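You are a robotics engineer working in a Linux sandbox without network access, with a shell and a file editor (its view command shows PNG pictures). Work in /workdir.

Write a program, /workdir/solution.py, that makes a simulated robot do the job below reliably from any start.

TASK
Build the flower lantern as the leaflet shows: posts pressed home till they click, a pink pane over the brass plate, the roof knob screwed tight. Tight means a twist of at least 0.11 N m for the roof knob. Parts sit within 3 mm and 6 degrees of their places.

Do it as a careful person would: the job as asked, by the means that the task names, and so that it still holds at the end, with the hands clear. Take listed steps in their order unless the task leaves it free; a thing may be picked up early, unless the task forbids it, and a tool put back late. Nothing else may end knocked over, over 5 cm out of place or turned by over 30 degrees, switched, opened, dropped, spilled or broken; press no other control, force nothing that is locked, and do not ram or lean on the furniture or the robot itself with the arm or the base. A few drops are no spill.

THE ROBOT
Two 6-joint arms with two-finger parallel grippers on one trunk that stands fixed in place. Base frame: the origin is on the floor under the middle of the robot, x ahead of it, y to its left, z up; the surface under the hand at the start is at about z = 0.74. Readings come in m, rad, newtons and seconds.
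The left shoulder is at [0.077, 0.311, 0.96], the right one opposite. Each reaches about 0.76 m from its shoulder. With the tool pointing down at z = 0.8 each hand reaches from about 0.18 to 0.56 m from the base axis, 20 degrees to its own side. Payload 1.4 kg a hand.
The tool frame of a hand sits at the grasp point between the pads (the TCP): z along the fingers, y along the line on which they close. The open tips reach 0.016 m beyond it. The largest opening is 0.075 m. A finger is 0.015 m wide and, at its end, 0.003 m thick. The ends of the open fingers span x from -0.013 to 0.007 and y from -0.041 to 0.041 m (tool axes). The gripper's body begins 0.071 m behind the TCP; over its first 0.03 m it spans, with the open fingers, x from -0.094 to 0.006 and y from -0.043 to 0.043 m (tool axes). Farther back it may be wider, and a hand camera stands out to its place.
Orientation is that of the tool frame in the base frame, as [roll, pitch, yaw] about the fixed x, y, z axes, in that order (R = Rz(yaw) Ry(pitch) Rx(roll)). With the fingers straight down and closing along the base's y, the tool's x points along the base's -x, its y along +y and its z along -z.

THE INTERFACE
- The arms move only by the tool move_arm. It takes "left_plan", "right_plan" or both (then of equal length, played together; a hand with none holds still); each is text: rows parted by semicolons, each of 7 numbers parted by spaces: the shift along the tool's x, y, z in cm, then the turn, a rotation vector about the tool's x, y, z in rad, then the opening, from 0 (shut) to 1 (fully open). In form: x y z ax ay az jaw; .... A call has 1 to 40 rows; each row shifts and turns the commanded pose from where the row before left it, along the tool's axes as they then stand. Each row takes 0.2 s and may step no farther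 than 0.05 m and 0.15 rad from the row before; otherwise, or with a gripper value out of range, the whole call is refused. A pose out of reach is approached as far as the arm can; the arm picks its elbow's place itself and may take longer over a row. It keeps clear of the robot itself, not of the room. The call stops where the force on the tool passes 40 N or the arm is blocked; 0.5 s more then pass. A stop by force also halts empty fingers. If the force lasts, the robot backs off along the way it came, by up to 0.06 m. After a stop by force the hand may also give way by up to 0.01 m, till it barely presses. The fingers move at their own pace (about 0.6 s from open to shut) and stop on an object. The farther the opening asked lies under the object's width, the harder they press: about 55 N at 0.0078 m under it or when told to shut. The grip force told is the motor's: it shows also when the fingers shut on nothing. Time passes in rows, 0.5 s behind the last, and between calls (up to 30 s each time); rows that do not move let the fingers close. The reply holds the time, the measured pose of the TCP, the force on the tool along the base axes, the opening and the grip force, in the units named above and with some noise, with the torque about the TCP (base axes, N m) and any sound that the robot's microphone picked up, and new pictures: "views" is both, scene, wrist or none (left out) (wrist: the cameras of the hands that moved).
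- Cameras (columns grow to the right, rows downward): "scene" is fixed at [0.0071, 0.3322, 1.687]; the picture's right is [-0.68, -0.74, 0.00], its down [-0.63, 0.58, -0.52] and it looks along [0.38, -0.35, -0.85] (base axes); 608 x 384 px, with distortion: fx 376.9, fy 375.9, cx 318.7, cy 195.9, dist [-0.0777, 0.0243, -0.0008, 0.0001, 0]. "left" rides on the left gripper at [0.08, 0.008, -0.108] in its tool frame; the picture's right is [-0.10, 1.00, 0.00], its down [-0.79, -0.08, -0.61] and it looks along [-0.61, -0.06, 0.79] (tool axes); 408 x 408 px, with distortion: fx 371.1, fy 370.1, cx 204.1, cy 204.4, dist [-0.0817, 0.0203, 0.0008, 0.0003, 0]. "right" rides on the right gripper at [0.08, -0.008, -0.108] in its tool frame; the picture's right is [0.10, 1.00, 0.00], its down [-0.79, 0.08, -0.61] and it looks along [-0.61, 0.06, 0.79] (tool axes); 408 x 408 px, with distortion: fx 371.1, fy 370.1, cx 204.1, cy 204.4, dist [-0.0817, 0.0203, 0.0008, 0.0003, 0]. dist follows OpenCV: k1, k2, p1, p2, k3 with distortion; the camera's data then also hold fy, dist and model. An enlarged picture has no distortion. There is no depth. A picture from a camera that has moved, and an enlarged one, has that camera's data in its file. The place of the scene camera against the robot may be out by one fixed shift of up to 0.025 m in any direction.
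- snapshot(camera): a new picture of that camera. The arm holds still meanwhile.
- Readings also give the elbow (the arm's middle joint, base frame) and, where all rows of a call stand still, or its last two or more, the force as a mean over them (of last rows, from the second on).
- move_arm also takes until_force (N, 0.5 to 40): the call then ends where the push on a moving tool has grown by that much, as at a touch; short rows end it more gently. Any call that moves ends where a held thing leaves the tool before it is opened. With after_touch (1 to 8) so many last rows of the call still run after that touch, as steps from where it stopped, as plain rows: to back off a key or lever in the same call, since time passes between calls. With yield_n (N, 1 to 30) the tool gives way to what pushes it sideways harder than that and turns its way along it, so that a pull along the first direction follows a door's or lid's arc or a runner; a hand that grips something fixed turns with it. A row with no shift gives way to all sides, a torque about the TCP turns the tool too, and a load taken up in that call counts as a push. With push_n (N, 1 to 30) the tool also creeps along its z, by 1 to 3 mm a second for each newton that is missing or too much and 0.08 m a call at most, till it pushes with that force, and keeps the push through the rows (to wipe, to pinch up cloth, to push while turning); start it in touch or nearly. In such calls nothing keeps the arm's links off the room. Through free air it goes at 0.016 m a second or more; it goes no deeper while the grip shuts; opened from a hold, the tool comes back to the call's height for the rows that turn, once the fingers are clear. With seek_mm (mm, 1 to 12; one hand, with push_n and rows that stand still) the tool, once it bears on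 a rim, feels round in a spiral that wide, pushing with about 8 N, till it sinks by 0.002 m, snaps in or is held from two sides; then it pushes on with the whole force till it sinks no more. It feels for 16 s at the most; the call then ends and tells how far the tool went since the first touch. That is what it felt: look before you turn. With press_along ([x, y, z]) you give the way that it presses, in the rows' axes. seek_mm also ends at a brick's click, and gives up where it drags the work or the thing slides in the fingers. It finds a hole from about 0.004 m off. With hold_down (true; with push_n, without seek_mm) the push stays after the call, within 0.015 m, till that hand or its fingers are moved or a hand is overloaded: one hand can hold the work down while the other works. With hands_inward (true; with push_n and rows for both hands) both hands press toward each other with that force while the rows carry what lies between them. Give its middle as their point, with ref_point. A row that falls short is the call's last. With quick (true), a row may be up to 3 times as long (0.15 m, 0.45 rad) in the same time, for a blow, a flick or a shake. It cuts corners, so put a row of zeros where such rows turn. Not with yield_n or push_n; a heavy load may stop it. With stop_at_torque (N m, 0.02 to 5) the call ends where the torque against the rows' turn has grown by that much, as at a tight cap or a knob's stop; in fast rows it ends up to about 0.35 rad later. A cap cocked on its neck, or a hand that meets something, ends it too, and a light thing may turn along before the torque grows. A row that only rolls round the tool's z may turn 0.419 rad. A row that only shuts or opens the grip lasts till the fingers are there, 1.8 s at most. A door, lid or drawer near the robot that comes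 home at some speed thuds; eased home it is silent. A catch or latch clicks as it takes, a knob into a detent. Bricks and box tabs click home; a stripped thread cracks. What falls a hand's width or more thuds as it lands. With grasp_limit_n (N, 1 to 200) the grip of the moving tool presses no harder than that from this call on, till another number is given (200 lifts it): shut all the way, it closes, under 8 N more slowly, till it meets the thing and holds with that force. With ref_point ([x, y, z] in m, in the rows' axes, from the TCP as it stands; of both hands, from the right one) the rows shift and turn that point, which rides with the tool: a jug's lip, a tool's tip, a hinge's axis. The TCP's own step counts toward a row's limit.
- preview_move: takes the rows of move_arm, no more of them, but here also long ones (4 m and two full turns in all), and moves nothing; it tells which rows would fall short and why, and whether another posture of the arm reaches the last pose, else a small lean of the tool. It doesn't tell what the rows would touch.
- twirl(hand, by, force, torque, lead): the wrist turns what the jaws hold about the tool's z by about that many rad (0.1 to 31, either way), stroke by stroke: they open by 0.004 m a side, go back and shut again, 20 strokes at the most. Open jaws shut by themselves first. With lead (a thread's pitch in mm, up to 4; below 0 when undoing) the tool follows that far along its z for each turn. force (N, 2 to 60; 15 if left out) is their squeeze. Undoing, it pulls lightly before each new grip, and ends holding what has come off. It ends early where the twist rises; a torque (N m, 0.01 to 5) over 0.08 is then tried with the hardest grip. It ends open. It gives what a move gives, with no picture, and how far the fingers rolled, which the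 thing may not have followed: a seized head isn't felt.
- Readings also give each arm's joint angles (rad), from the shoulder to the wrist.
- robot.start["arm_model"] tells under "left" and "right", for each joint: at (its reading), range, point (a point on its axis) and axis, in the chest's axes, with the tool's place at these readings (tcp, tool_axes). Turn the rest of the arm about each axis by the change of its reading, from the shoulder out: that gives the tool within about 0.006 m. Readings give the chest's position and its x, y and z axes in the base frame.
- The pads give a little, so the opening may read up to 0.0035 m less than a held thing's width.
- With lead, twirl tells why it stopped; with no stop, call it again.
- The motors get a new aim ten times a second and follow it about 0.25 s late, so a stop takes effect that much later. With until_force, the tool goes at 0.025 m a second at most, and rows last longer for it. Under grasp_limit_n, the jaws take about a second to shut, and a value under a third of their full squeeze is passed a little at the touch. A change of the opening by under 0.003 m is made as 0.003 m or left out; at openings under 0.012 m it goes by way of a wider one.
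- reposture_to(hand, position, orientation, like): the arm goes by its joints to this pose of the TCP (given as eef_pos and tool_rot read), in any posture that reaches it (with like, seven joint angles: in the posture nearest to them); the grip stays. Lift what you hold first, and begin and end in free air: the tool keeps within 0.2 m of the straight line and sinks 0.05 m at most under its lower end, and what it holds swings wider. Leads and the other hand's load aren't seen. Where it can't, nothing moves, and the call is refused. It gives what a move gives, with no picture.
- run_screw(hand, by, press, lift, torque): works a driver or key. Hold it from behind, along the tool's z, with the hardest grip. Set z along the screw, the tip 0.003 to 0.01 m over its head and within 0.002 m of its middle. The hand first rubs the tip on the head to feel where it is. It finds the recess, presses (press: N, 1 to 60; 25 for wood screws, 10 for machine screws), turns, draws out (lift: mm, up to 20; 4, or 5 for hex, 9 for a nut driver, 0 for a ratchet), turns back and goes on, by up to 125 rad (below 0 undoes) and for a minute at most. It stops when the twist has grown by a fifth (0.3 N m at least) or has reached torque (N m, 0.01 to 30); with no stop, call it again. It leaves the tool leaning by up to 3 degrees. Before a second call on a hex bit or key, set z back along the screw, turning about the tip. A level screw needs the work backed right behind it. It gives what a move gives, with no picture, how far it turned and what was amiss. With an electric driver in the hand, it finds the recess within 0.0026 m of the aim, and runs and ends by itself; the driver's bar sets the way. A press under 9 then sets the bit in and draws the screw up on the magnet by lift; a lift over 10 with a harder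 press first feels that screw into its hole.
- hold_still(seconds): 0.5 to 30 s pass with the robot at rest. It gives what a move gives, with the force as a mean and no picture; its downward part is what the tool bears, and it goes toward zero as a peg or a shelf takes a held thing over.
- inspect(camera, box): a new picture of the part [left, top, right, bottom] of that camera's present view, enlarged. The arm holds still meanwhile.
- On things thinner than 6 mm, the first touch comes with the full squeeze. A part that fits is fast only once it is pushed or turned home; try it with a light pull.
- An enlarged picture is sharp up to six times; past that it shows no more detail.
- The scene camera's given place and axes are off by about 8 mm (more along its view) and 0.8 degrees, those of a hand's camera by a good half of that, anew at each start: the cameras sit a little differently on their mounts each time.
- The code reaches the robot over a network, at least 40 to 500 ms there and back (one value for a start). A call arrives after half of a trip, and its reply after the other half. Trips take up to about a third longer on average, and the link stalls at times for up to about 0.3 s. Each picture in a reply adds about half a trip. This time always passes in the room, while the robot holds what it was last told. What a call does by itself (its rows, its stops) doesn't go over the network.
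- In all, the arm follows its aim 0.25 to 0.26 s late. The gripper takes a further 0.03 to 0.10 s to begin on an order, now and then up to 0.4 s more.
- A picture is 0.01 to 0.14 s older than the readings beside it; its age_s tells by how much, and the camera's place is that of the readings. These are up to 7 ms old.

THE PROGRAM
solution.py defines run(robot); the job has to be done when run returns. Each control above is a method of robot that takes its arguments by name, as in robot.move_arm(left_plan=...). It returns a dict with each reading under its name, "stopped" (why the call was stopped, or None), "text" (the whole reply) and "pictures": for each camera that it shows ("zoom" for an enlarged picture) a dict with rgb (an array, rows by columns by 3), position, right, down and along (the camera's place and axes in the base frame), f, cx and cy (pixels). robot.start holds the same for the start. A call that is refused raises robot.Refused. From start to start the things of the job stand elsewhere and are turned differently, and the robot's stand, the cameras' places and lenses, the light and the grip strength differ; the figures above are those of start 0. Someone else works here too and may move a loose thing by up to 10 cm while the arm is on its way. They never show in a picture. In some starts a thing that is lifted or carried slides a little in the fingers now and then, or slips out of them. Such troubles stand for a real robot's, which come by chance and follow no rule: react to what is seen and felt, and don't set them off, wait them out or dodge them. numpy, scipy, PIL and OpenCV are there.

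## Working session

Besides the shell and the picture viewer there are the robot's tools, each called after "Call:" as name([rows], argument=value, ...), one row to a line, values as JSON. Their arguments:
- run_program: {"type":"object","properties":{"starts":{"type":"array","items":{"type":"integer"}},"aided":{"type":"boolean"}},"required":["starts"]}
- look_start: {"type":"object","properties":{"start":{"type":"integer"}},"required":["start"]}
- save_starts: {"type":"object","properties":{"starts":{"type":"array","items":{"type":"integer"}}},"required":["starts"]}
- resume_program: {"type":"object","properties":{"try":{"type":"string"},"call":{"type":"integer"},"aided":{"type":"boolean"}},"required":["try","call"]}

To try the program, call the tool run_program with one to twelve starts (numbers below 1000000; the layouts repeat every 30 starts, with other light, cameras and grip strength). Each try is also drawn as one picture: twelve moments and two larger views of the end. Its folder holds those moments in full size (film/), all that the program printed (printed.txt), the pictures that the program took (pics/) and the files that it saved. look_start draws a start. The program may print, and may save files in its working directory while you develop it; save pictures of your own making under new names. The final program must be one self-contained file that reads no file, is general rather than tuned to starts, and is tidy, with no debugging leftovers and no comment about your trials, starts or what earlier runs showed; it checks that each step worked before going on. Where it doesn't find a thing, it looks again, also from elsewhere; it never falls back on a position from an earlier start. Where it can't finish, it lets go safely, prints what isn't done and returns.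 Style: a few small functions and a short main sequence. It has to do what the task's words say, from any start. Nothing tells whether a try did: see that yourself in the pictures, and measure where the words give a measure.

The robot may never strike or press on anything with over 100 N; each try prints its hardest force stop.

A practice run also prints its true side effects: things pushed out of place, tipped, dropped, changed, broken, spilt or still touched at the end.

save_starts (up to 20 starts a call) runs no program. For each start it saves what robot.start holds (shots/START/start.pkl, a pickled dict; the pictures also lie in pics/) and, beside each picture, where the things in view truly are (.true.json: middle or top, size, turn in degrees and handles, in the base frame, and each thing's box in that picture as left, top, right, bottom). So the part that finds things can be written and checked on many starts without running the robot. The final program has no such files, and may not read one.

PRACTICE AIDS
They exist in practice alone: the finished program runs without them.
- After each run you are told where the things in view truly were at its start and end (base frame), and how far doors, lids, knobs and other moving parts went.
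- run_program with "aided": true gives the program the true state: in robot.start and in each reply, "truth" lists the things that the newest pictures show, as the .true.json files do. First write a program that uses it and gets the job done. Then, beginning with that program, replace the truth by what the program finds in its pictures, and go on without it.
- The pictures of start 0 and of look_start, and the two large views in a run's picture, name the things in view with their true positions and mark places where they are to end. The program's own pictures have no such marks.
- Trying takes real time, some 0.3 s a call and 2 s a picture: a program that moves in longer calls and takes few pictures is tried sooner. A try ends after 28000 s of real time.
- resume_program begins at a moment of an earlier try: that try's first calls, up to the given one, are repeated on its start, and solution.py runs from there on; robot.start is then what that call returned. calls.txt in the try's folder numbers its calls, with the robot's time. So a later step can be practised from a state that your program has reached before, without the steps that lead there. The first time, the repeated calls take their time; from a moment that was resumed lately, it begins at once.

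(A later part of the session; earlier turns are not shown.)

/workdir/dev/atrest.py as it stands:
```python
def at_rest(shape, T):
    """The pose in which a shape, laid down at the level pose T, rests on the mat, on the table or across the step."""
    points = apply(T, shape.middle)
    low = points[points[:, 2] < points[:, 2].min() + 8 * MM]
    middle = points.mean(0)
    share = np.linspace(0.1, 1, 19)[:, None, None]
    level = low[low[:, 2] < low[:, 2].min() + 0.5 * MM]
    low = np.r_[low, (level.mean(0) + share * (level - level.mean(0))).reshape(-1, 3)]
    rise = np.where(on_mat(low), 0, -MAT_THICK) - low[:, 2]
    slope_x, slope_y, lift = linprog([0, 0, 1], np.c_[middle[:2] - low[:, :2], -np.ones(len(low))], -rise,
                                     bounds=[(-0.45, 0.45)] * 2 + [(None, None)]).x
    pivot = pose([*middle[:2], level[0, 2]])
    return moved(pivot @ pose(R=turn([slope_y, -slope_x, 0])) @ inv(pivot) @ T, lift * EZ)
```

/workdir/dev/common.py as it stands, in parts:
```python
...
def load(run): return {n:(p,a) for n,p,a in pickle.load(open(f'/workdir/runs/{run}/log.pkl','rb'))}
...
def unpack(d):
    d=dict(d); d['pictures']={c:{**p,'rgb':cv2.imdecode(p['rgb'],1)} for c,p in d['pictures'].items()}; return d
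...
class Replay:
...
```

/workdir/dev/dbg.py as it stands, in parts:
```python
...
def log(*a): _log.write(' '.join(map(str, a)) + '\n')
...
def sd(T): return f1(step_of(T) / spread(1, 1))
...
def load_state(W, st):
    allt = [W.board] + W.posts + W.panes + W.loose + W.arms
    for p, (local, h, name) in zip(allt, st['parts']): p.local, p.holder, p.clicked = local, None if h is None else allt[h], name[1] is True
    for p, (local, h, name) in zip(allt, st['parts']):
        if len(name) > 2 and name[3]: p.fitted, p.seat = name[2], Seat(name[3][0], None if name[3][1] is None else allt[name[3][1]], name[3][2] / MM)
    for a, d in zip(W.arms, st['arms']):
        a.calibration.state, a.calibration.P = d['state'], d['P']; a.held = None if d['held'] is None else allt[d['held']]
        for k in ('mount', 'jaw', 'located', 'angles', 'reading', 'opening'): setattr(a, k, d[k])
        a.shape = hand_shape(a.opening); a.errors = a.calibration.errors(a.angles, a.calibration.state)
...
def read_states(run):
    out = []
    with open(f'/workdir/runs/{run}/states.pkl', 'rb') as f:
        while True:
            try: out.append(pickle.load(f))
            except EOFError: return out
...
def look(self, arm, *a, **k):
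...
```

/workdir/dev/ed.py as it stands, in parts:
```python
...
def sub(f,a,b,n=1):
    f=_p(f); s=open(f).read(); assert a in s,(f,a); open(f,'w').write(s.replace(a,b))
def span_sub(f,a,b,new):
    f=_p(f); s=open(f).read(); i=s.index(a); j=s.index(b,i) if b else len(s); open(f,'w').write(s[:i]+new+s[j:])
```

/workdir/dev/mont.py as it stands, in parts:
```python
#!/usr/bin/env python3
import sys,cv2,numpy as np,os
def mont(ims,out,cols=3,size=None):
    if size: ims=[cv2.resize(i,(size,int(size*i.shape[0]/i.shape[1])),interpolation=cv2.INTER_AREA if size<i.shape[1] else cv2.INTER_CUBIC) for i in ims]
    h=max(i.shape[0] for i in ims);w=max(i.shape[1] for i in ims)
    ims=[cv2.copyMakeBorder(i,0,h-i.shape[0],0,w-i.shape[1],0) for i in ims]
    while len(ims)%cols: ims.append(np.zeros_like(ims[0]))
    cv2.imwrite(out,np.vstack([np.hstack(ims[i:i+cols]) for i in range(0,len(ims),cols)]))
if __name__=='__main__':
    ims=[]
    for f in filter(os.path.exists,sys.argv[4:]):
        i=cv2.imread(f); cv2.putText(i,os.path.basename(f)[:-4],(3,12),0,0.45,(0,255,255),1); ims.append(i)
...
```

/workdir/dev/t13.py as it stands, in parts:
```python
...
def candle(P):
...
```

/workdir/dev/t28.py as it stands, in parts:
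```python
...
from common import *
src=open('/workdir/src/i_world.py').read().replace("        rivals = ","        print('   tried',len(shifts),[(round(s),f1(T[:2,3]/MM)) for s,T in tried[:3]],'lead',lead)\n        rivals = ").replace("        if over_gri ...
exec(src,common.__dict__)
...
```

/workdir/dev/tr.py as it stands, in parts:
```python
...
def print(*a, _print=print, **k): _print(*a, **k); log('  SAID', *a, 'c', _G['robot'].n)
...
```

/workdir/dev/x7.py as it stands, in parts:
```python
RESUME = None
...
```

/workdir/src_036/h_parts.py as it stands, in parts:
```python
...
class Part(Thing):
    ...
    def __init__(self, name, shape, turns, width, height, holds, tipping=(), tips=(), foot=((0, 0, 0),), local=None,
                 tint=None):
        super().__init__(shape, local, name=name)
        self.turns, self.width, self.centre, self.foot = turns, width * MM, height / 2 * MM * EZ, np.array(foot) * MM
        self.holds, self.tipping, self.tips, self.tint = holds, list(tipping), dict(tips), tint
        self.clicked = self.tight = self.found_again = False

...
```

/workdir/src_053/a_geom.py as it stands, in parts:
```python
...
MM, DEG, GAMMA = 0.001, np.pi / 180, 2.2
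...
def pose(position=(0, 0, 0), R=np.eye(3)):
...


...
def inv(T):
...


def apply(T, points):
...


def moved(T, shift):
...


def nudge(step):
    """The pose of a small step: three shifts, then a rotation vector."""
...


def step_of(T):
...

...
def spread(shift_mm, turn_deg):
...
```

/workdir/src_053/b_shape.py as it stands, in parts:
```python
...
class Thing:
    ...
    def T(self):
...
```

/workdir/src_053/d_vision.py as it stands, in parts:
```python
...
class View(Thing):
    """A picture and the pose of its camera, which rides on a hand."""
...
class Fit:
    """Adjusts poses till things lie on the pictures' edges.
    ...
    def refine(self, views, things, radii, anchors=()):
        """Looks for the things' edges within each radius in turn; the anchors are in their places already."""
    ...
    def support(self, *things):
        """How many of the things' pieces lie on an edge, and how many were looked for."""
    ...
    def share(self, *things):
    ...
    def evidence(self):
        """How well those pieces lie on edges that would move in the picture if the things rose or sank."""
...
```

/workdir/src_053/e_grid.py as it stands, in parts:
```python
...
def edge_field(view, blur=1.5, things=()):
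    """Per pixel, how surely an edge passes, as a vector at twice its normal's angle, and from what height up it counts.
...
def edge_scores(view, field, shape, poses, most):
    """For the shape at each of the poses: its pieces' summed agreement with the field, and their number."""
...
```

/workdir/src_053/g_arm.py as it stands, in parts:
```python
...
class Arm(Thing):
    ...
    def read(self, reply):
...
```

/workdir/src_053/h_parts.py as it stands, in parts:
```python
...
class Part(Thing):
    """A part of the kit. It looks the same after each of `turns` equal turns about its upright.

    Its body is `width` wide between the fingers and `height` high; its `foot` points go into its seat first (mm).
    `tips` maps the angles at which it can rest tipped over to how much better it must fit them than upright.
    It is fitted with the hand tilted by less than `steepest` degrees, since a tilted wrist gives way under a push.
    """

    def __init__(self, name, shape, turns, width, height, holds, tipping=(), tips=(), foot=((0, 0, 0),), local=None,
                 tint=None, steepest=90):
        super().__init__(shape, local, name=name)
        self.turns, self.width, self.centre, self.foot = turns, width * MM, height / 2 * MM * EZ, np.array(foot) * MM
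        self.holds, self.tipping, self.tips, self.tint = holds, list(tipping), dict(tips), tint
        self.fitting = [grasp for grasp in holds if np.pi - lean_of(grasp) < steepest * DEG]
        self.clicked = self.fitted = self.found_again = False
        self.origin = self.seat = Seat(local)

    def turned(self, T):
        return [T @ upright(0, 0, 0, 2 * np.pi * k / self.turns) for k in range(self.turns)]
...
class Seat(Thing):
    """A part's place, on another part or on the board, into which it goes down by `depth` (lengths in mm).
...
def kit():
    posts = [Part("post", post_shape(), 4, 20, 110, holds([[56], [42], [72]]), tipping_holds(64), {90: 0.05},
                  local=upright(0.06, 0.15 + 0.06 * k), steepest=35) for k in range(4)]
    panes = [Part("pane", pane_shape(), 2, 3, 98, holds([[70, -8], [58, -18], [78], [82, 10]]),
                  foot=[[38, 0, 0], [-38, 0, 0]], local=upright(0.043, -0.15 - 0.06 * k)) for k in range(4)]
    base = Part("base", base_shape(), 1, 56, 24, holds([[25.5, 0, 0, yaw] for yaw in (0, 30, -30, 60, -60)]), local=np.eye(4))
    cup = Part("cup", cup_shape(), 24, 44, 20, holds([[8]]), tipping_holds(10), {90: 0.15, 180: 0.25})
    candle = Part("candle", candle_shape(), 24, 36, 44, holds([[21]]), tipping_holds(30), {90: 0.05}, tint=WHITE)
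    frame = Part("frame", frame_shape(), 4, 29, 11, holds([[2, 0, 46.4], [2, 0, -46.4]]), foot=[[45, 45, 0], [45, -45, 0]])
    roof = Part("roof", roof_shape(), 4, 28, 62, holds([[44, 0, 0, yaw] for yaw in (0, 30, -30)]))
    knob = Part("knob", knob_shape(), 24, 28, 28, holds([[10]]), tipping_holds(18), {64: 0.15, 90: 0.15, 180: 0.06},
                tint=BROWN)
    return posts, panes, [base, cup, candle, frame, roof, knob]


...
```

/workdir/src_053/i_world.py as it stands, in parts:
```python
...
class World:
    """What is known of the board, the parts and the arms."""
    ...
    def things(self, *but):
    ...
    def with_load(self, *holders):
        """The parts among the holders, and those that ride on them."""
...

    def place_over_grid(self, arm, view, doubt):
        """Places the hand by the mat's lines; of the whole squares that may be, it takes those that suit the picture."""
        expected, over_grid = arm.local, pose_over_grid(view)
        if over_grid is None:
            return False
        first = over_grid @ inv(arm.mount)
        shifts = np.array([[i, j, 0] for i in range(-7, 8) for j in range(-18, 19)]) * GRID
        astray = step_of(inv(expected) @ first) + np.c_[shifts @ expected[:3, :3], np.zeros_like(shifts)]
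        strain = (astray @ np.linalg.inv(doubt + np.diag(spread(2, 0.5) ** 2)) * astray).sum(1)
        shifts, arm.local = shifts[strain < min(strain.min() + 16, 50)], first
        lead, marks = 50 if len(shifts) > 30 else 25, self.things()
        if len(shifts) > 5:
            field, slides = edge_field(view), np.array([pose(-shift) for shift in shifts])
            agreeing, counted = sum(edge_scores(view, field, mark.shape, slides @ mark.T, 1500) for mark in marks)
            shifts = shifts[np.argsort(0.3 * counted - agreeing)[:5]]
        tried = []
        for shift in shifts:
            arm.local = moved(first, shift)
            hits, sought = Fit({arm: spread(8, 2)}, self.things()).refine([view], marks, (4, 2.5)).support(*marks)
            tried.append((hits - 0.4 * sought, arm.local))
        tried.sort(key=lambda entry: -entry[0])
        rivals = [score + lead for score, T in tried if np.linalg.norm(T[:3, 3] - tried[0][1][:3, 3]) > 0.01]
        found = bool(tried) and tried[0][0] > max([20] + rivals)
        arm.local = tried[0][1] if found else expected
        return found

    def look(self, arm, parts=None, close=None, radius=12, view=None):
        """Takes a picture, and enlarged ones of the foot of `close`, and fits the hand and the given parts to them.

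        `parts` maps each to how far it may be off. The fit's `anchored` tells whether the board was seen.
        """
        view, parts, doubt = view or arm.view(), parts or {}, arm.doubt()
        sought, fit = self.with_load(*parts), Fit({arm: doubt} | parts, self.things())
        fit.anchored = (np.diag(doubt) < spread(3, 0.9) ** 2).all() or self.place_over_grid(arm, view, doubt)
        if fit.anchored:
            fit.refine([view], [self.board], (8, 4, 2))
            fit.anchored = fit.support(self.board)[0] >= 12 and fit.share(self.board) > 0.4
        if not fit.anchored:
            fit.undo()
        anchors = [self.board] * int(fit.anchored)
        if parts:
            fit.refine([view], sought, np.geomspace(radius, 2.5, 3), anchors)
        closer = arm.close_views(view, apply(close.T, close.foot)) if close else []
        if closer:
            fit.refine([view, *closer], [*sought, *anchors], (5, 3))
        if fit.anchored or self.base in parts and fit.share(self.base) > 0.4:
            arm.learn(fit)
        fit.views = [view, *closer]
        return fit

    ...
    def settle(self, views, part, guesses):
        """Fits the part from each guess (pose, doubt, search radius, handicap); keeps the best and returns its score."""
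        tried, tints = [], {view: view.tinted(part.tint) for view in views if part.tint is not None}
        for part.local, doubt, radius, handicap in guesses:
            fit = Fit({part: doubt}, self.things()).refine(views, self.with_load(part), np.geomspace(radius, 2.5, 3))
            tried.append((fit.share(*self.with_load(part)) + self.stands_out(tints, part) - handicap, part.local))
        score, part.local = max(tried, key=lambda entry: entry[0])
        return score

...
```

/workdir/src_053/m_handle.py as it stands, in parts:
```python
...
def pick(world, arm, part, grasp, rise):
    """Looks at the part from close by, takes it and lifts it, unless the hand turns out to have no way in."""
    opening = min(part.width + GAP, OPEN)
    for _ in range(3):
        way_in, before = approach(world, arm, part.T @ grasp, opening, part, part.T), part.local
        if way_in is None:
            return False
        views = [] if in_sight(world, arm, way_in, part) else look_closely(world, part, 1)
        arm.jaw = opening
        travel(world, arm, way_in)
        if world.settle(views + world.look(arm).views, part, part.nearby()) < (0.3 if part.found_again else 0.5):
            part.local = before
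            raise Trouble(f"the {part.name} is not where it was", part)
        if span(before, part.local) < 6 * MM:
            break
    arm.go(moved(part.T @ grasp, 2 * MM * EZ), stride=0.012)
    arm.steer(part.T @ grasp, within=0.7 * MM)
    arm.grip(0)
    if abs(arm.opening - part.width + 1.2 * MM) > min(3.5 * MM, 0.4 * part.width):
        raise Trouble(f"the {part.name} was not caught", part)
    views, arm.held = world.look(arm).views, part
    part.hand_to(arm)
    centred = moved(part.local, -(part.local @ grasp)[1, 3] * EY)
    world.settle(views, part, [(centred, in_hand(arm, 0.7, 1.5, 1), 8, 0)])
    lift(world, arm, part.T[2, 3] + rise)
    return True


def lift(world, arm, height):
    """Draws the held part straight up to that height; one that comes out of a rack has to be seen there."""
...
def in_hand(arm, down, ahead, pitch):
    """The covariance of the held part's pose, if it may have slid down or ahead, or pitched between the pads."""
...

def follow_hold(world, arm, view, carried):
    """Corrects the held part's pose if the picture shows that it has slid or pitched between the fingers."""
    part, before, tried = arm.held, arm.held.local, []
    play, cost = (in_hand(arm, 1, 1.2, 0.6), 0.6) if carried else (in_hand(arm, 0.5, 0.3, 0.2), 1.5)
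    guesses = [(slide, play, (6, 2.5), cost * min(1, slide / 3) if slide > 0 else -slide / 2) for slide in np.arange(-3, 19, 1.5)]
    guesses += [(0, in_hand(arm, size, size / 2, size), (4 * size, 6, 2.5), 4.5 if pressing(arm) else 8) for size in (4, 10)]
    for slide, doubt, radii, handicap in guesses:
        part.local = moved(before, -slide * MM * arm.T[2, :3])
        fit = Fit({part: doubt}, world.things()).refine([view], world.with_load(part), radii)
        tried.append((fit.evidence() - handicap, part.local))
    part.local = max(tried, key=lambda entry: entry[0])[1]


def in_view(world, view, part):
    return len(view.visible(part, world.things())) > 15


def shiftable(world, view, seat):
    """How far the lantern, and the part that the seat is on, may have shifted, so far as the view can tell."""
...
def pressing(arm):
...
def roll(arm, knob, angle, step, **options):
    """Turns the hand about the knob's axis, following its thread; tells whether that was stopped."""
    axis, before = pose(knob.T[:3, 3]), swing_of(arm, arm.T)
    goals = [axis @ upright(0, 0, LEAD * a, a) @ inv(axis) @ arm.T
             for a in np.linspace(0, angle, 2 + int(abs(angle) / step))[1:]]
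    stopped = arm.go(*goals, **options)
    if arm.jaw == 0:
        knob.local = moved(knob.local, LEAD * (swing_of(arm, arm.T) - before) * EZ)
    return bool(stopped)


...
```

```bash
cd /workdir/dev; ls ../runs/*/rec.pkl | wc -l; ls ../runs/*/rec.pkl | cut -d/ -f3 | cut -c1-3 | uniq -c; df -h /workdir | tail -1; cat > t81.py <<'E'
"""t81.py RUN: evidence of every follow_hold guess, with the true error"""
from common import *
import re
run=os.path.basename(glob.glob(f'/workdir/runs/{sys.argv[1]}*')[0])
R=Replay(run); states={}
for n,tag,st in read_states(run):
    if tag=='look': states.setdefault(n,st)
L=open(f'/workdir/runs/{run}/log.txt').read().split('\n')
W=World(R); out=[]; carried=True
def tr(r):
    c=r.get('truth'); return [] if not c else c['things'] if isinstance(c,dict) else c
ctx=''
for i,l in enumerate(L):
    if 'chose' in l: carried=True
    if re.match(r'  (aligned|pushed|entered|picked)',l): ctx=l.split()[0]
    m=re.match(r'  n(\d+) watch (\w)',l)
    if not m: continue
    c=int(m[1]); load_state(W,states[c])
    for a in W.arms: a.read([r[2] for r in R.rec[:c+1] if 'left_opening' in r[2]][-1])
    arm=W.arms[m[2]=='r']; part=arm.held
    if 'SHIFTED' in L[i-1]: part.local=part.local@inv(nudge(np.array(L[i-1].split()[1].split(','),float)*spread(1,1)))
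    view=View(unpack(R.rec[c][2])['pictures'][arm.side],arm.mount,arm)
    before,T0=part.local,arm.local
    Fit({arm:arm.doubt()},W.things()).refine([view],[W.board],(8,4,2)); T1=arm.local; arm.local=T0
    mid=apply(T1@before,part.centre)+[0.493,0,0.748]
    ts=[np.array(t['centre']) for t in tr(R.rec[c][2]) if part.name in t['name']]
    true=min(ts,key=lambda t:math.dist(t,mid)) if ts else None
    play, cost = (in_hand(arm, 1, 1.2, 0.6), 0.6) if carried else (in_hand(arm, 0.5, 0.3, 0.2), 1.5)
    guesses = [(slide, play, (6, 2.5)) for slide in np.arange(-18, 19, 1.5)]
    guesses += [(0, in_hand(arm, size, size / 2, size), (4 * size, 6, 2.5)) for size in (4, 10)]
    rows=[]
    for slide,doubt,radii in guesses:
        part.local = moved(before, -slide * MM * arm.T[2, :3])
        fit = Fit({part: doubt}, W.things()).refine([view], W.with_load(part), radii)
        rows.append((slide,fit.evidence(),*fit.support(*W.with_load(part)),(apply(T1@part.local,part.centre)[2]+0.748-(true[2] if true is not None else np.nan))*1e3,*(step_of(inv(before)@part.local)/spread(1,1))))
    out.append(dict(run=run,c=c,name=part.name,carried=carried,ctx=ctx,pressing=pressing(arm),rows=np.array(rows)))
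    carried=False
pickle.dump(out,open(f'/tmp/fh_{run}.pkl','wb'))
E
time (ls ../runs | grep 054_ | OMP_NUM_THREADS=1 xargs -P2 -n1 python3 t81.py)
```

```text
61
      2 012
      1 014
      1 015
      1 016
      1 017
      1 018
      1 019
      1 020
      1 021
      1 022
      1 023
      1 024
      1 025
      1 026
      1 027
      1 028
      1 029
      1 030
      1 031
      1 032
     10 033
      2 034
      6 036
      1 038
      1 039
      1 040
      2 041
      1 043
      1 045
      1 046
      1 047
      1 048
     12 054
/dev/vda        252G  6.5G   75G   8% /
real	2m17.324s
user	4m16.521s
sys	0m2.091s
```

```bash
cd /workdir/dev; cat > t82.py <<'E'
import pickle,glob,numpy as np,collections
np.set_printoptions(precision=1,suppress=True,linewidth=200)
D=sum([pickle.load(open(f,'rb')) for f in sorted(glob.glob('/tmp/fh_*.pkl'))],[])
def choose(d,rule):
    r=d['rows']; sl=r[:,0]; cost=0.6 if d['carried'] else 1.5
    h=np.where(sl>0,cost*np.minimum(1,sl/3),-sl/2); h[-2:]=4.5 if d['pressing'] else 8
    ev=r[:,1].copy()
    if rule=='old': h[sl<-3]=99
    if rule=='floor': h[sl<-3]=99; ev=np.maximum(ev,0)
    return np.argmax(ev-h)
if __name__=='__main__':
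  print(len(D))
  for d in D:
    a,b=choose(d,'old'),choose(d,'floor'); r=d['rows']
    if np.abs(r[a,5:]).max()>1.5 or a!=b and abs(r[a,0]-r[b,0])>1.6:
        print(d['run'][9:],d['c'],d['name'][:4],'C' if d['carried'] else '-','P' if d['pressing'] else '-',d['ctx'][:4],'null ev %.1f %d/%d z%.1f'%tuple(r[12,1:5]),'| old %.1f ev %.1f %d/%d z%.1f'%tuple(r[a,:5]),r[a,5:],'' if a==b else '| new %.1f'%r[b,0])
  for n in ('post','pane','cup','candle','base','frame','roof','knob'):
    z=np.array([d['rows'][12,4] for d in D if d['name']==n]); ev=np.array([d['rows'][12,1] for d in D if d['name']==n]); print(n,len(z),np.nanpercentile(z,[5,25,50,75,95]),np.percentile(ev,[0,5,25,50,75]))
E
python3 t82.py
```

```text
858
141 186 post - - push null ev -1.8 61/101 z-4.7 | old 3.0 ev -0.1 56/100 z-8.0 [-0.2 -0.1 -3.3 -0.1  0.  -0. ] | new 0.0
141 193 post - - push null ev -2.4 45/90 z-7.8 | old -3.0 ev 0.3 58/94 z-4.5 [-0.  -0.2  3.4 -0.   0.   0. ] | new 0.0
141 410 pane C - pick null ev 1.1 49/68 z4.1 | old 1.5 ev 4.0 56/69 z2.4 [-1.1 -0.1 -1.8  0.   0.1 -0. ] 
143 172 post - P push null ev 0.2 67/107 z-3.9 | old -3.0 ev 2.5 65/106 z-0.5 [ 0.2 -0.1  3.5 -0.1 -0.  -0. ] 
143 203 post - - push null ev -1.5 67/102 z-4.4 | old -3.0 ev 0.1 70/102 z-1.1 [ 0.1 -0.1  3.4 -0.1 -0.  -0. ] | new 0.0
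143 206 post - P push null ev 0.6 68/102 z-1.5 | old 0.0 ev 6.6 65/95 z-1.4 [-7.8 -0.4  0.5 -0.3  7.1 -0. ] 
143 214 post - - push null ev -2.9 54/97 z-4.1 | old 4.5 ev 2.0 54/97 z-8.9 [-0.  -0.1 -4.7  0.  -0.  -0. ] 
150 137 knob C - pick null ev 1.8 10/19 z-0.1 | old 4.5 ev 5.0 16/19 z-4.3 [-0.  -0.3 -4.6  0.   0.   0. ] 
150 182 post - P push null ev 0.0 59/94 z-3.6 | old 0.0 ev 6.2 57/89 z-3.0 [ 0.2 -4.2  0.8 -4.4 -0.1 -0. ] 
151 58 cup - P push null ev 5.2 35/46 z-1.8 | old -1.5 ev 6.8 15/25 z0.3 [ 0.1  0.   2.1  0.   0.  -0. ] 
151 68 cup - - push null ev 2.8 43/68 z-1.3 | old -1.5 ev 4.6 19/34 z0.7 [ 0.  -0.   1.7 -0.1 -0.   0. ] 
151 78 cup - P push null ev -1.5 3/10 z0.6 | old 0.0 ev 5.7 10/11 z1.3 [-0.6 -0.3  0.6 -3.9  6.6  0.2] 
151 90 cup - - push null ev 0.8 18/41 z3.5 | old 16.5 ev 5.3 10/10 z-14.3 [  0.2   0.1 -17.   -0.    0.   -0. ] 
151 98 cup - - push null ev -3.9 8/36 z-13.8 | old 7.5 ev 6.5 45/48 z-20.8 [ 0.  -0.1 -7.4 -0.1 -0.  -0. ] 
152 342 post C - pick null ev 3.1 68/106 z18.6 | old -3.0 ev 5.9 80/104 z21.4 [-0.   0.1  2.9 -0.   0.  -0. ] 
316 593 knob C - pick null ev -4.0 2/27 z-1.9 | old 0.0 ev 11.8 30/35 z-0.9 [-4.5 -2.5  0.9 -0.6  1.1 -0. ] 
319 114 cup - P push null ev 4.5 26/49 z-0.9 | old 0.0 ev 13.4 44/45 z-2.4 [ 2.5 -1.6 -1.5  0.9  1.8  0.1] 
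321 401 post - P push null ev 9.1 104/142 z-4.2 | old 0.0 ev 13.7 107/144 z-4.6 [-2.4  0.1 -0.3  0.   1.4 -0. ] 
321 610 pane - - ente null ev -3.2 0/11 z8.0 | old 16.5 ev -0.2 1/4 z-8.5 [ -0.   -0.  -16.5  -0.   -0.    0. ] | new 0.0
321 622 pane C - push null ev -0.4 29/56 z-16.6 | old 6.0 ev 1.2 32/57 z-22.7 [-0.1  0.1 -6.1  0.1  0.   0. ] 
326 220 post - P push null ev -1.5 63/107 z-4.4 | old 0.0 ev 3.0 68/104 z-4.8 [-1.4  0.  -0.3  0.1  2.   0. ] | new 0.0
329 236 post - - pick null ev 3.6 66/79 z7.6 | old 4.5 ev 5.7 82/105 z3.5 [ 0.2 -0.1 -4.1 -0.  -0.  -0. ] 
329 247 post - - pick null ev 0.4 76/104 z9.8 | old -3.0 ev 3.4 71/83 z13.4 [ 0.3 -0.2  3.4 -0.1 -0.1 -0. ] 
329 258 post - P push null ev 0.2 51/63 z-6.6 | old 4.5 ev 2.0 59/84 z-10.7 [ 0.  -0.2 -4.  -0.1  0.  -0.1] 
post 268 [-4.8 -4.3 -3.9 -3.4  8.8] [-2.9 -1.3  0.9  4.9  9.1]
pane 341 [-0.7 -0.   0.5  1.6 83.7] [-3.2  0.9  2.3  3.5  5.6]
cup 67 [-1.7 -0.4  0.1  0.4  1.1] [-3.9  1.4  6.5 10.4 12.7]
candle 45 [-9.  -8.4 -8.1 -7.7 -7. ] [ 5.5  6.7  8.8 13.  15.8]
base 11 [-3.6 -3.3 -2.9 -2.6 -2.5] [35.1 36.7 47.4 60.  63.2]
frame 42 [-1.3 -0.7 -0.5 -0.2  0.3] [37.8 38.  45.5 49.8 52.7]
roof 37 [-4.4 -4.1 -3.9 -3.8 -3.3] [34.4 35.3 37.6 39.2 41.3]
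knob 47 [-1.4 -0.7 -0.4 -0.   0.7] [-4.   2.5  8.9 11.  11.5]
```

```bash
cd /workdir/dev; cat ed.py; cat t18.py | head -60; cat all.sh; cat build.py
```

```text
import os
def _p(f): return next(p for p in ('/workdir/'+f,'/workdir/src/'+f,'/workdir/dev/'+f) if os.path.exists(p))
def sub(f,a,b,n=1):
    f=_p(f); s=open(f).read(); assert a in s,(f,a); open(f,'w').write(s.replace(a,b))
def span_sub(f,a,b,new):
    f=_p(f); s=open(f).read(); i=s.index(a); j=s.index(b,i) if b else len(s); open(f,'w').write(s[:i]+new+s[j:])
from fake import *
import traceback
_r=common.route; M=[]
def rt(world,arm,goal):
    t=time.time(); out=_r(world,arm,goal); but=world.with_load(arm); start=arm.T; t=time.time()-t
    load=np.concatenate([apply(inv(start)@t.T,t.shape.middle) for t in but]) if but else None
    P=[start]+out[::2]; r=[room(world,between(a,b,s),max(arm.jaw,arm.opening),but,load) for a,b in zip(P,P[1:]) for s in np.linspace(0,1,int(span(a,b)/.02)+2) if min(span(between(a,b,s),e) for e in (start,goal))>.12]
    if min(r+[1])<.0135 or t>4: print(f' [{min(r+[1])/MM:.0f}mm {t:.0f}s]',end='')
    if room(world,goal,max(arm.jaw,arm.opening),but,load)<.02 and len(P)>1 and P[-2][2,3]<=goal[2,3]+.001: print(' [low]',end='')
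    return out
common.route=rt
_nm=common.next_move
def nm(W,p,seat,*a):
    o=_nm(W,p,seat,*a); print(f' {p.name[:4]}:{o[0].side[0]}{tilt_of(o[3]@o[1]):.0f}'+('' if o[2] is seat else '*%.0f,%.0f'%tuple(o[3][:2,3]*100)),end='',flush=True); return o
common.next_move=nm
for s in map(int,sys.argv[1:]):
    W,R=fake_world(s); t=time.time(); print(s,end='')
    if s==10: W.knob.local=W.knob.local@pose([0,0,.028],turn(np.pi*EX))
    if s==19: W.candle.local=W.candle.local@pose([0,0,.018],turn(np.pi/2*EY))@pose([0,0,-.025])
    try:
        for f in list(STEPS.values())[1:]: f(W)
        for a in W.arms: stand_clear(W,a)
    except Trouble as e: print(' !!',e,end='')
    print(' |',f1(W.base.T[:2,3]/MM),R.n,R.rows,f'{R.short:.3f} {time.time()-t:.0f}s',flush=True)
export OMP_NUM_THREADS=1; (timeout 575 python3 $1 $(seq 0 2 28) > /tmp/a.txt 2>&1 &  timeout 575 python3 $1 $(seq 1 2 29) > /tmp/b.txt 2>&1; wait); cat /tmp/a.txt /tmp/b.txt | sed 's/post://g; s/pane://g'
#!/usr/bin/env python3
"""build.py [extra files | python lines...]: src/*.py (+extras) -> solution.py"""
import sys,glob,ast
s=''.join(open(f).read() for f in sorted(glob.glob('/workdir/src/*.py')))+''.join(open('/workdir/dev/'+a).read() if a.endswith('.py') else a+'\n' for a in sys.argv[1:])
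ast.parse(s); open('/workdir/solution.py','w').write(s)
```

```bash
cd /workdir/dev; cat > /tmp/e1.py <<'E'
import sys; sys.path.insert(0,'/workdir/dev')
from ed import *
sub('i_world.py','''    def place_over_grid(''','''    def marks(self, *parts):
        """What tells where the parts are: they and their load, but not a candle that stands loose in its cup."""
        return [thing for thing in self.with_load(*parts) if thing in parts or thing is not self.candle]

    def place_over_grid(''')
sub('i_world.py','sought, fit = self.with_load(*parts), Fit','sought, fit = self.marks(*parts), Fit')
sub('i_world.py','''refine(views, self.with_load(part), np.geomspace(radius, 2.5, 3))
            tried.append((fit.share(*self.with_load(part))''','''refine(views, self.marks(part), np.geomspace(radius, 2.5, 3))
            tried.append((fit.share(*self.marks(part))''')
sub('i_world.py','''        lead, marks = 50 if len(shifts) > 30 else 25, self.things()
        if len(shifts) > 5:
            field, slides = edge_field(view), np.array([pose(-shift) for shift in shifts])
            agreeing, counted = sum(edge_scores(view, field, mark.shape, slides @ mark.T, 1500) for mark in marks)''','''        lead, known = 50 if len(shifts) > 30 else 25, self.things()
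        if len(shifts) > 5:
            field, slides = edge_field(view), np.array([pose(-shift) for shift in shifts])
            agreeing, counted = sum(edge_scores(view, field, thing.shape, slides @ thing.T, 1500) for thing in known)''')
sub('i_world.py','self.things()).refine([view], marks, (4, 2.5)).support(*marks)','known).refine([view], known, (4, 2.5)).support(*known)')
span_sub('m_handle.py','def follow_hold','def in_view','''def follow_hold(world, arm, view, carried):
    """Corrects the held part's pose if the picture shows that it has slid or pitched between the fingers."""
    part, before, tried = arm.held, arm.held.local, []
    play, cost = (in_hand(arm, 1, 1.2, 0.6), 0.6) if carried else (in_hand(arm, 0.5, 0.3, 0.2), 3.5)
    guesses = [(moved(before, -slide * MM * arm.T[2, :3]), play, (6, 2.5), min(1, abs(slide) / 3) * (cost + (slide < 0)))
               for slide in np.arange(-3, 19, 1.5)]
    guesses += [(part.gripped, play, (6, 2.5), cost + 1)]
    guesses += [(before, in_hand(arm, size, size / 2, size), (4 * size, 6, 2.5), 4.5 if pressing(arm) else 8) for size in (4, 10)]
    for part.local, doubt, radii, handicap in guesses:
        fit = Fit({part: doubt}, world.things()).refine([view], world.with_load(part), radii)
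        tried.append((max(fit.evidence(), 0) - handicap, part.local))
    part.local = max(tried, key=lambda entry: entry[0])[1]


''')
sub('m_handle.py','''1.5, 1), 8, 0)])
    lift(''','''1.5, 1), 8, 0)])
    part.gripped = part.local
    lift(''')
sub('h_parts.py','''        self.origin = self.seat = Seat(local)
''','''        self.origin = self.seat = Seat(local)
        self.gripped = None
''')
sub('h_parts.py','''    It is fitted with the hand tilted by less than `steepest` degrees, since a tilted wrist gives way under a push.
''','''    It is fitted with those of its holds that are tilted little, since a tilted wrist gives way under a push.
''')
sub('h_parts.py','tint=None, steepest=90):','tint=None):')
sub('h_parts.py','< steepest * DEG]','< 35 * DEG]')
sub('h_parts.py',', steepest=35)',')')
sub('m_handle.py','''tells whether that was stopped."""''','''tells whether the twist stopped that."""''')
sub('m_handle.py','    return bool(stopped)\n','    return "torque" in (stopped or "")\n')
E
python3 /tmp/e1.py; sh all.sh t18.py
```

```text
0 cup:l30 cand:r10 base:r10 l30*-15,15 r10 l20 l30 l10 r10 r10 r10 r10 knob:r30 [30mm 5s] fram:l20 roof:r10 knob:r-0 | -125.0,-34.3 309 2380 0.000 46s
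2 cup:l10 cand:l10 roof:l40 knob:r10 base:l20 l10*-7,-5 r20 l20 l30 l20 r20 r10 r10 r10 fram:l20 roof:l30 knob:r-0 | -125.0,-234.3 320 2460 0.000 27s
4 cup:l20 cand:l20 roof:r20 knob:r10 base:r20 l20*-1,5 r30 l20 l30 l10 r10 r10 r10 r10 fram:l20 roof:r20 knob:r-0 | -125.0,-134.3 320 2455 0.000 25s
6 cup:l10 cand:l10 knob:l10 base:l10 l20 l10 l10 l10 r10 r10 r10 r10 fram:l10 roof:r10 knob:r-0 | -125.0,-113.9 296 2258 0.000 22s
8 cup:r10 cand:l-20*-16,14 cand:r10 base:r10 l20*-11,10 r10 l20 l30 l10 r10 r10 r10 r10 fram:l20 roof:r10 knob:r-0 | -125.0,-84.3 310 2397 0.000 21s
10 cup:r10 cand:l30 base:r10 knob:r40*-3,20 knob:l50*-3,21 [30mm 14s] knob:r-40*-3,20 knob:r20 l20 l10 l10 l10 r10 r10 r10 r10 fram:l10 roof:r10 knob:r-0 | -125.0,36.1 328 2589 0.000 57s
12 cup:r10 cand:r10 knob:r10 base:r10 l30*-15,15 r10 l20 l30 l10 r10 r10 r10 r10 fram:l20 roof:r10 knob:r-0 | -125.0,-34.3 308 2346 0.000 18s
14 cup:l10 cand:l20 knob:r-0 base:r10 l20 l10 l10 l10 r10 r10 r10 r10 fram:l10 roof:r10 knob:r-0 | -125.0,-63.9 298 2329 0.000 23s
16 cup:r10 cand:l30 knob:r-0 base:r10 l20*-7,10 r20 l20 l30 l10 r10 r10 r10 r10 fram:l20 roof:r10 knob:r-0 | -125.0,-84.3 310 2396 0.000 21s
18 cup:r40*-15,20 cup:r10 cand:r10 base:r10 r30 l30 l30 l20 r10 r10 r10 r20 fram:r-0 roof:r10 knob:r-0 | -125.0,65.7 293 2242 0.000 17s
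20 cup:l10 cand:l10 roof:r40 base:l20 l20*-15,0 r10 l20 l30 l10 r20 r10 r10 r10 fram:l20 roof:l30 knob:r-0 | -125.0,-184.3 309 2406 0.000 21s
22 cup:r10 cand:l30 knob:r30 base:r10 l30*-7,15 r20 l20 l30 l10 r10 r10 r10 r10 fram:l20 roof:r10 knob:r-0 | -125.0,-34.3 310 2387 0.000 24s
24 cup:r10 cand:r10 knob:r10 base:r10 l30*-15,15 r10 l20 l30 l10 r10 r10 r10 r10 fram:l20 roof:r10 knob:r-0 | -125.0,-34.3 308 2334 0.000 18s
26 cup:r20 cand:l20 roof:r10 base:r20 l20*-11,9 r20 l20 l30 l10 r10 r10 r10 r10 fram:l20 roof:r10 knob:r-0 | -125.0,-134.3 310 2369 0.000 21s
28 cup:l-10 cand:l10 knob:l10 base:l10 l20 l10 l10 l10 r10 r10 r10 r10 fram:l10 roof:r10 knob:r-0 | -125.0,-163.9 295 2262 0.000 17s
1 cup:r50*-3,26 cup:l30 cand:r10 knob:l10 base:r10 r40*5,8 r30 l20 l30 l10 r10 r10 r10 r10 fram:r10 roof:r10 knob:l-0*-15,15 knob:r-0 | -125.0,-34.3 330 2506 0.000 35s
3 cup:r10 cand:r20 knob:r10 base:r10 l20*-7,10 r20 l20 l30 l10 r10 r10 r10 r10 fram:l20 roof:r10 knob:r-0 | -125.0,-84.3 308 2341 0.000 27s
5 cup:r20 cand:r10 base:r10 l20*-15,10 r10 l20 l30 l10 r10 r10 r10 r10 knob:r30 fram:l20 roof:r10 knob:r-0 | -125.0,-84.3 308 2361 0.000 37s
7 cup:r10 cand:r10 base:r10 l20 l10 l10 l10 r10 r10 r10 r10 fram:l10 roof:r10 knob:r-0 | -125.0,-13.9 285 2198 0.000 21s
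9 cup:r10 cand:l20 knob:r-0 base:r10 l20 l10 l10 l10 r10 r10 r10 r10 fram:l10 roof:r10 knob:r-0 | -125.0,-13.9 299 2332 0.000 24s
11 cup:l10 cand:l10 knob:l10 base:l10 l20 l10 l10 l10 r10 r10 r10 r10 fram:l10 roof:r10 knob:r-0 | -125.0,-113.9 295 2233 0.000 17s
13 cup:r10 cand:r10 knob:r10 base:r10 l30*-15,15 r10 l20 l30 l10 r10 r10 r10 r10 fram:l20 roof:r10 knob:r-0 | -125.0,-34.3 308 2353 0.000 18s
15 cup:l20 cand:l20 roof:r20 knob:r10 base:r20 l20*-1,5 r30 l20 l30 l10 r10 r10 r10 r10 fram:l20 roof:r20 knob:r-0 | -125.0,-134.3 320 2442 0.000 22s
17 cup:l-10 cand:r10 knob:l10 base:r10 l20 l10 l10 l10 r10 r10 r10 r10 fram:l10 roof:r10 knob:r-0 | -125.0,-13.9 300 2362 0.000 23s
19 cup:r-0 cand:l-50*-15,15 cand:r10 knob:l10 base:r10 l30*-7,15 r20 l20 l30 l10 r10 r10 r10 r10 fram:l20 roof:r10 knob:r-0 | -125.0,-34.3 323 2500 0.014 24s
21 cup:r10 cand:r10 knob:r10 base:r10 l30*-5,14 r20 l20 l30 l10 r10 r10 r10 r10 fram:l20 roof:r10 knob:r-0 | -125.0,-34.3 308 2311 0.000 17s
23 cup:r20 cand:l30 base:r10 l30*-15,15 r10 l20 l30 l10 r10 r10 r10 r10 fram:l20 roof:r10 knob:r-0 | -125.0,-34.3 299 2329 0.000 18s
25 cup:r10 cand:r10 knob:r10 base:r10 r30 l30 l30 l20 r10 r10 r10 r20 fram:r20 roof:r10 knob:r-0 | -125.0,65.7 293 2242 0.000 17s
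27 cup:r40*-16,11 cup:r10 cand:r20 knob:r10 base:r10 l20 l10 l10 l10 r10 r10 r10 r10 fram:l10 roof:r10 knob:r-0 | -125.0,36.1 308 2371 0.000 18s
29 cup:r-0 cand:r10 knob:l10 base:r10 l30*-7,15 r20 l20 l30 l10 r10 r10 r10 r10 fram:l20 roof:r10 knob:r-0 | -125.0,-34.3 310 2398 0.014 23s
```

```bash
cd /workdir/dev; python3 - <<'E'
from ed import *
sub('dbg.py',"    for a, d in zip(W.arms, st['arms']):","    for p in allt: p.gripped = p.local\n    for a, d in zip(W.arms, st['arms']):")
E
cat > t83.py <<'E'
from common import *
run=os.path.basename(glob.glob(f'/workdir/runs/{sys.argv[1]}*')[0])
R=Replay(run); states={}
for n,tag,st in read_states(run):
    if tag=='look': states.setdefault(n,st)
W=World(R)
for c in map(int,sys.argv[2:]):
  for mk in (W.with_load, lambda *p: World.marks(W,*p)):
    W.marks=mk
    load_state(W,states[c])
    for a in W.arms: a.read([r[2] for r in R.rec[:c+1] if 'left_opening' in r[2]][-1])
    side=R.rec[c][1]['camera']; arm=W.arms[side=='right']
    view=View(unpack(R.rec[c][2])['pictures'][side],arm.mount,arm); b=W.base.T
    fit=W.look(arm,shiftable(W,view,Seat(np.eye(4),W.base)),radius=8,view=view)
    print(c,sd(b),'->',sd(W.base.T),fit.support(W.base),'candle',sd(inv(W.base.T)@W.candle.T))
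E
python3 t83.py 054_start154 232 243 251 266 394 399
```

```text
232 -124.3,-130.9,-0.0,-0.0,-0.0,-0.2 -> -124.5,-130.6,-0.0,-0.0,-0.0,-0.4 (41, 53) candle 1.3,-1.2,28.1,-0.0,-0.0,-30.8
232 -124.3,-130.9,-0.0,-0.0,-0.0,-0.2 -> -124.4,-130.8,-0.0,-0.0,-0.0,-0.2 (46, 56) candle 1.3,-1.2,28.1,-0.0,-0.0,-30.8
243 -124.2,-130.1,-0.0,-0.0,-0.0,-0.1 -> -124.3,-130.0,-0.0,-0.0,-0.0,-0.3 (29, 51) candle 1.3,-1.2,28.1,-0.0,-0.0,-30.8
243 -124.2,-130.1,-0.0,-0.0,-0.0,-0.1 -> -124.3,-130.0,-0.0,-0.0,-0.0,-0.3 (29, 51) candle 1.3,-1.2,28.1,-0.0,-0.0,-30.8
251 -124.4,-130.5,-0.0,-0.0,-0.0,-0.2 -> -125.9,-129.7,-0.0,-0.0,-0.0,-1.9 (51, 71) candle 1.3,-1.2,28.1,-0.0,-0.0,-30.8
251 -124.4,-130.5,-0.0,-0.0,-0.0,-0.2 -> -124.5,-130.7,-0.0,-0.0,-0.0,-0.3 (60, 71) candle 1.3,-1.2,28.1,-0.0,-0.0,-30.8
266 -126.0,-129.7,-0.0,-0.0,-0.0,-1.9 -> -126.0,-129.4,-0.0,-0.0,-0.0,-2.0 (49, 76) candle 1.3,-1.2,28.1,-0.0,-0.0,-30.8
266 -126.0,-129.7,-0.0,-0.0,-0.0,-1.9 -> -125.1,-130.1,-0.0,-0.0,-0.0,-1.1 (51, 77) candle 1.3,-1.2,28.1,-0.0,-0.0,-30.8
394 -124.5,-131.0,-0.1,0.0,-0.1,-0.0 -> -125.1,-130.2,-0.1,0.0,-0.1,-1.0 (48, 66) candle 1.3,-1.2,28.1,-0.0,-0.0,-30.8
394 -124.5,-131.0,-0.1,0.0,-0.1,-0.0 -> -124.5,-130.8,-0.1,0.0,-0.1,-0.1 (60, 70) candle 1.3,-1.2,28.1,-0.0,-0.0,-30.8
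399 -125.1,-130.2,-0.1,0.0,-0.1,-1.0 -> -125.0,-129.8,-0.1,0.0,-0.1,-1.0 (35, 70) candle 1.3,-1.2,28.1,-0.0,-0.0,-30.8
399 -125.1,-130.2,-0.1,0.0,-0.1,-1.0 -> -124.8,-129.9,-0.1,0.0,-0.1,-0.8 (39, 72) candle 1.3,-1.2,28.1,-0.0,-0.0,-30.8
```

```bash
cd /workdir/dev; cp -r ../src ../src_055; ./build.py; python3 unused.py; ./build.py dbg.py tr.py x7.py
```

```text
unused def run
[]
```

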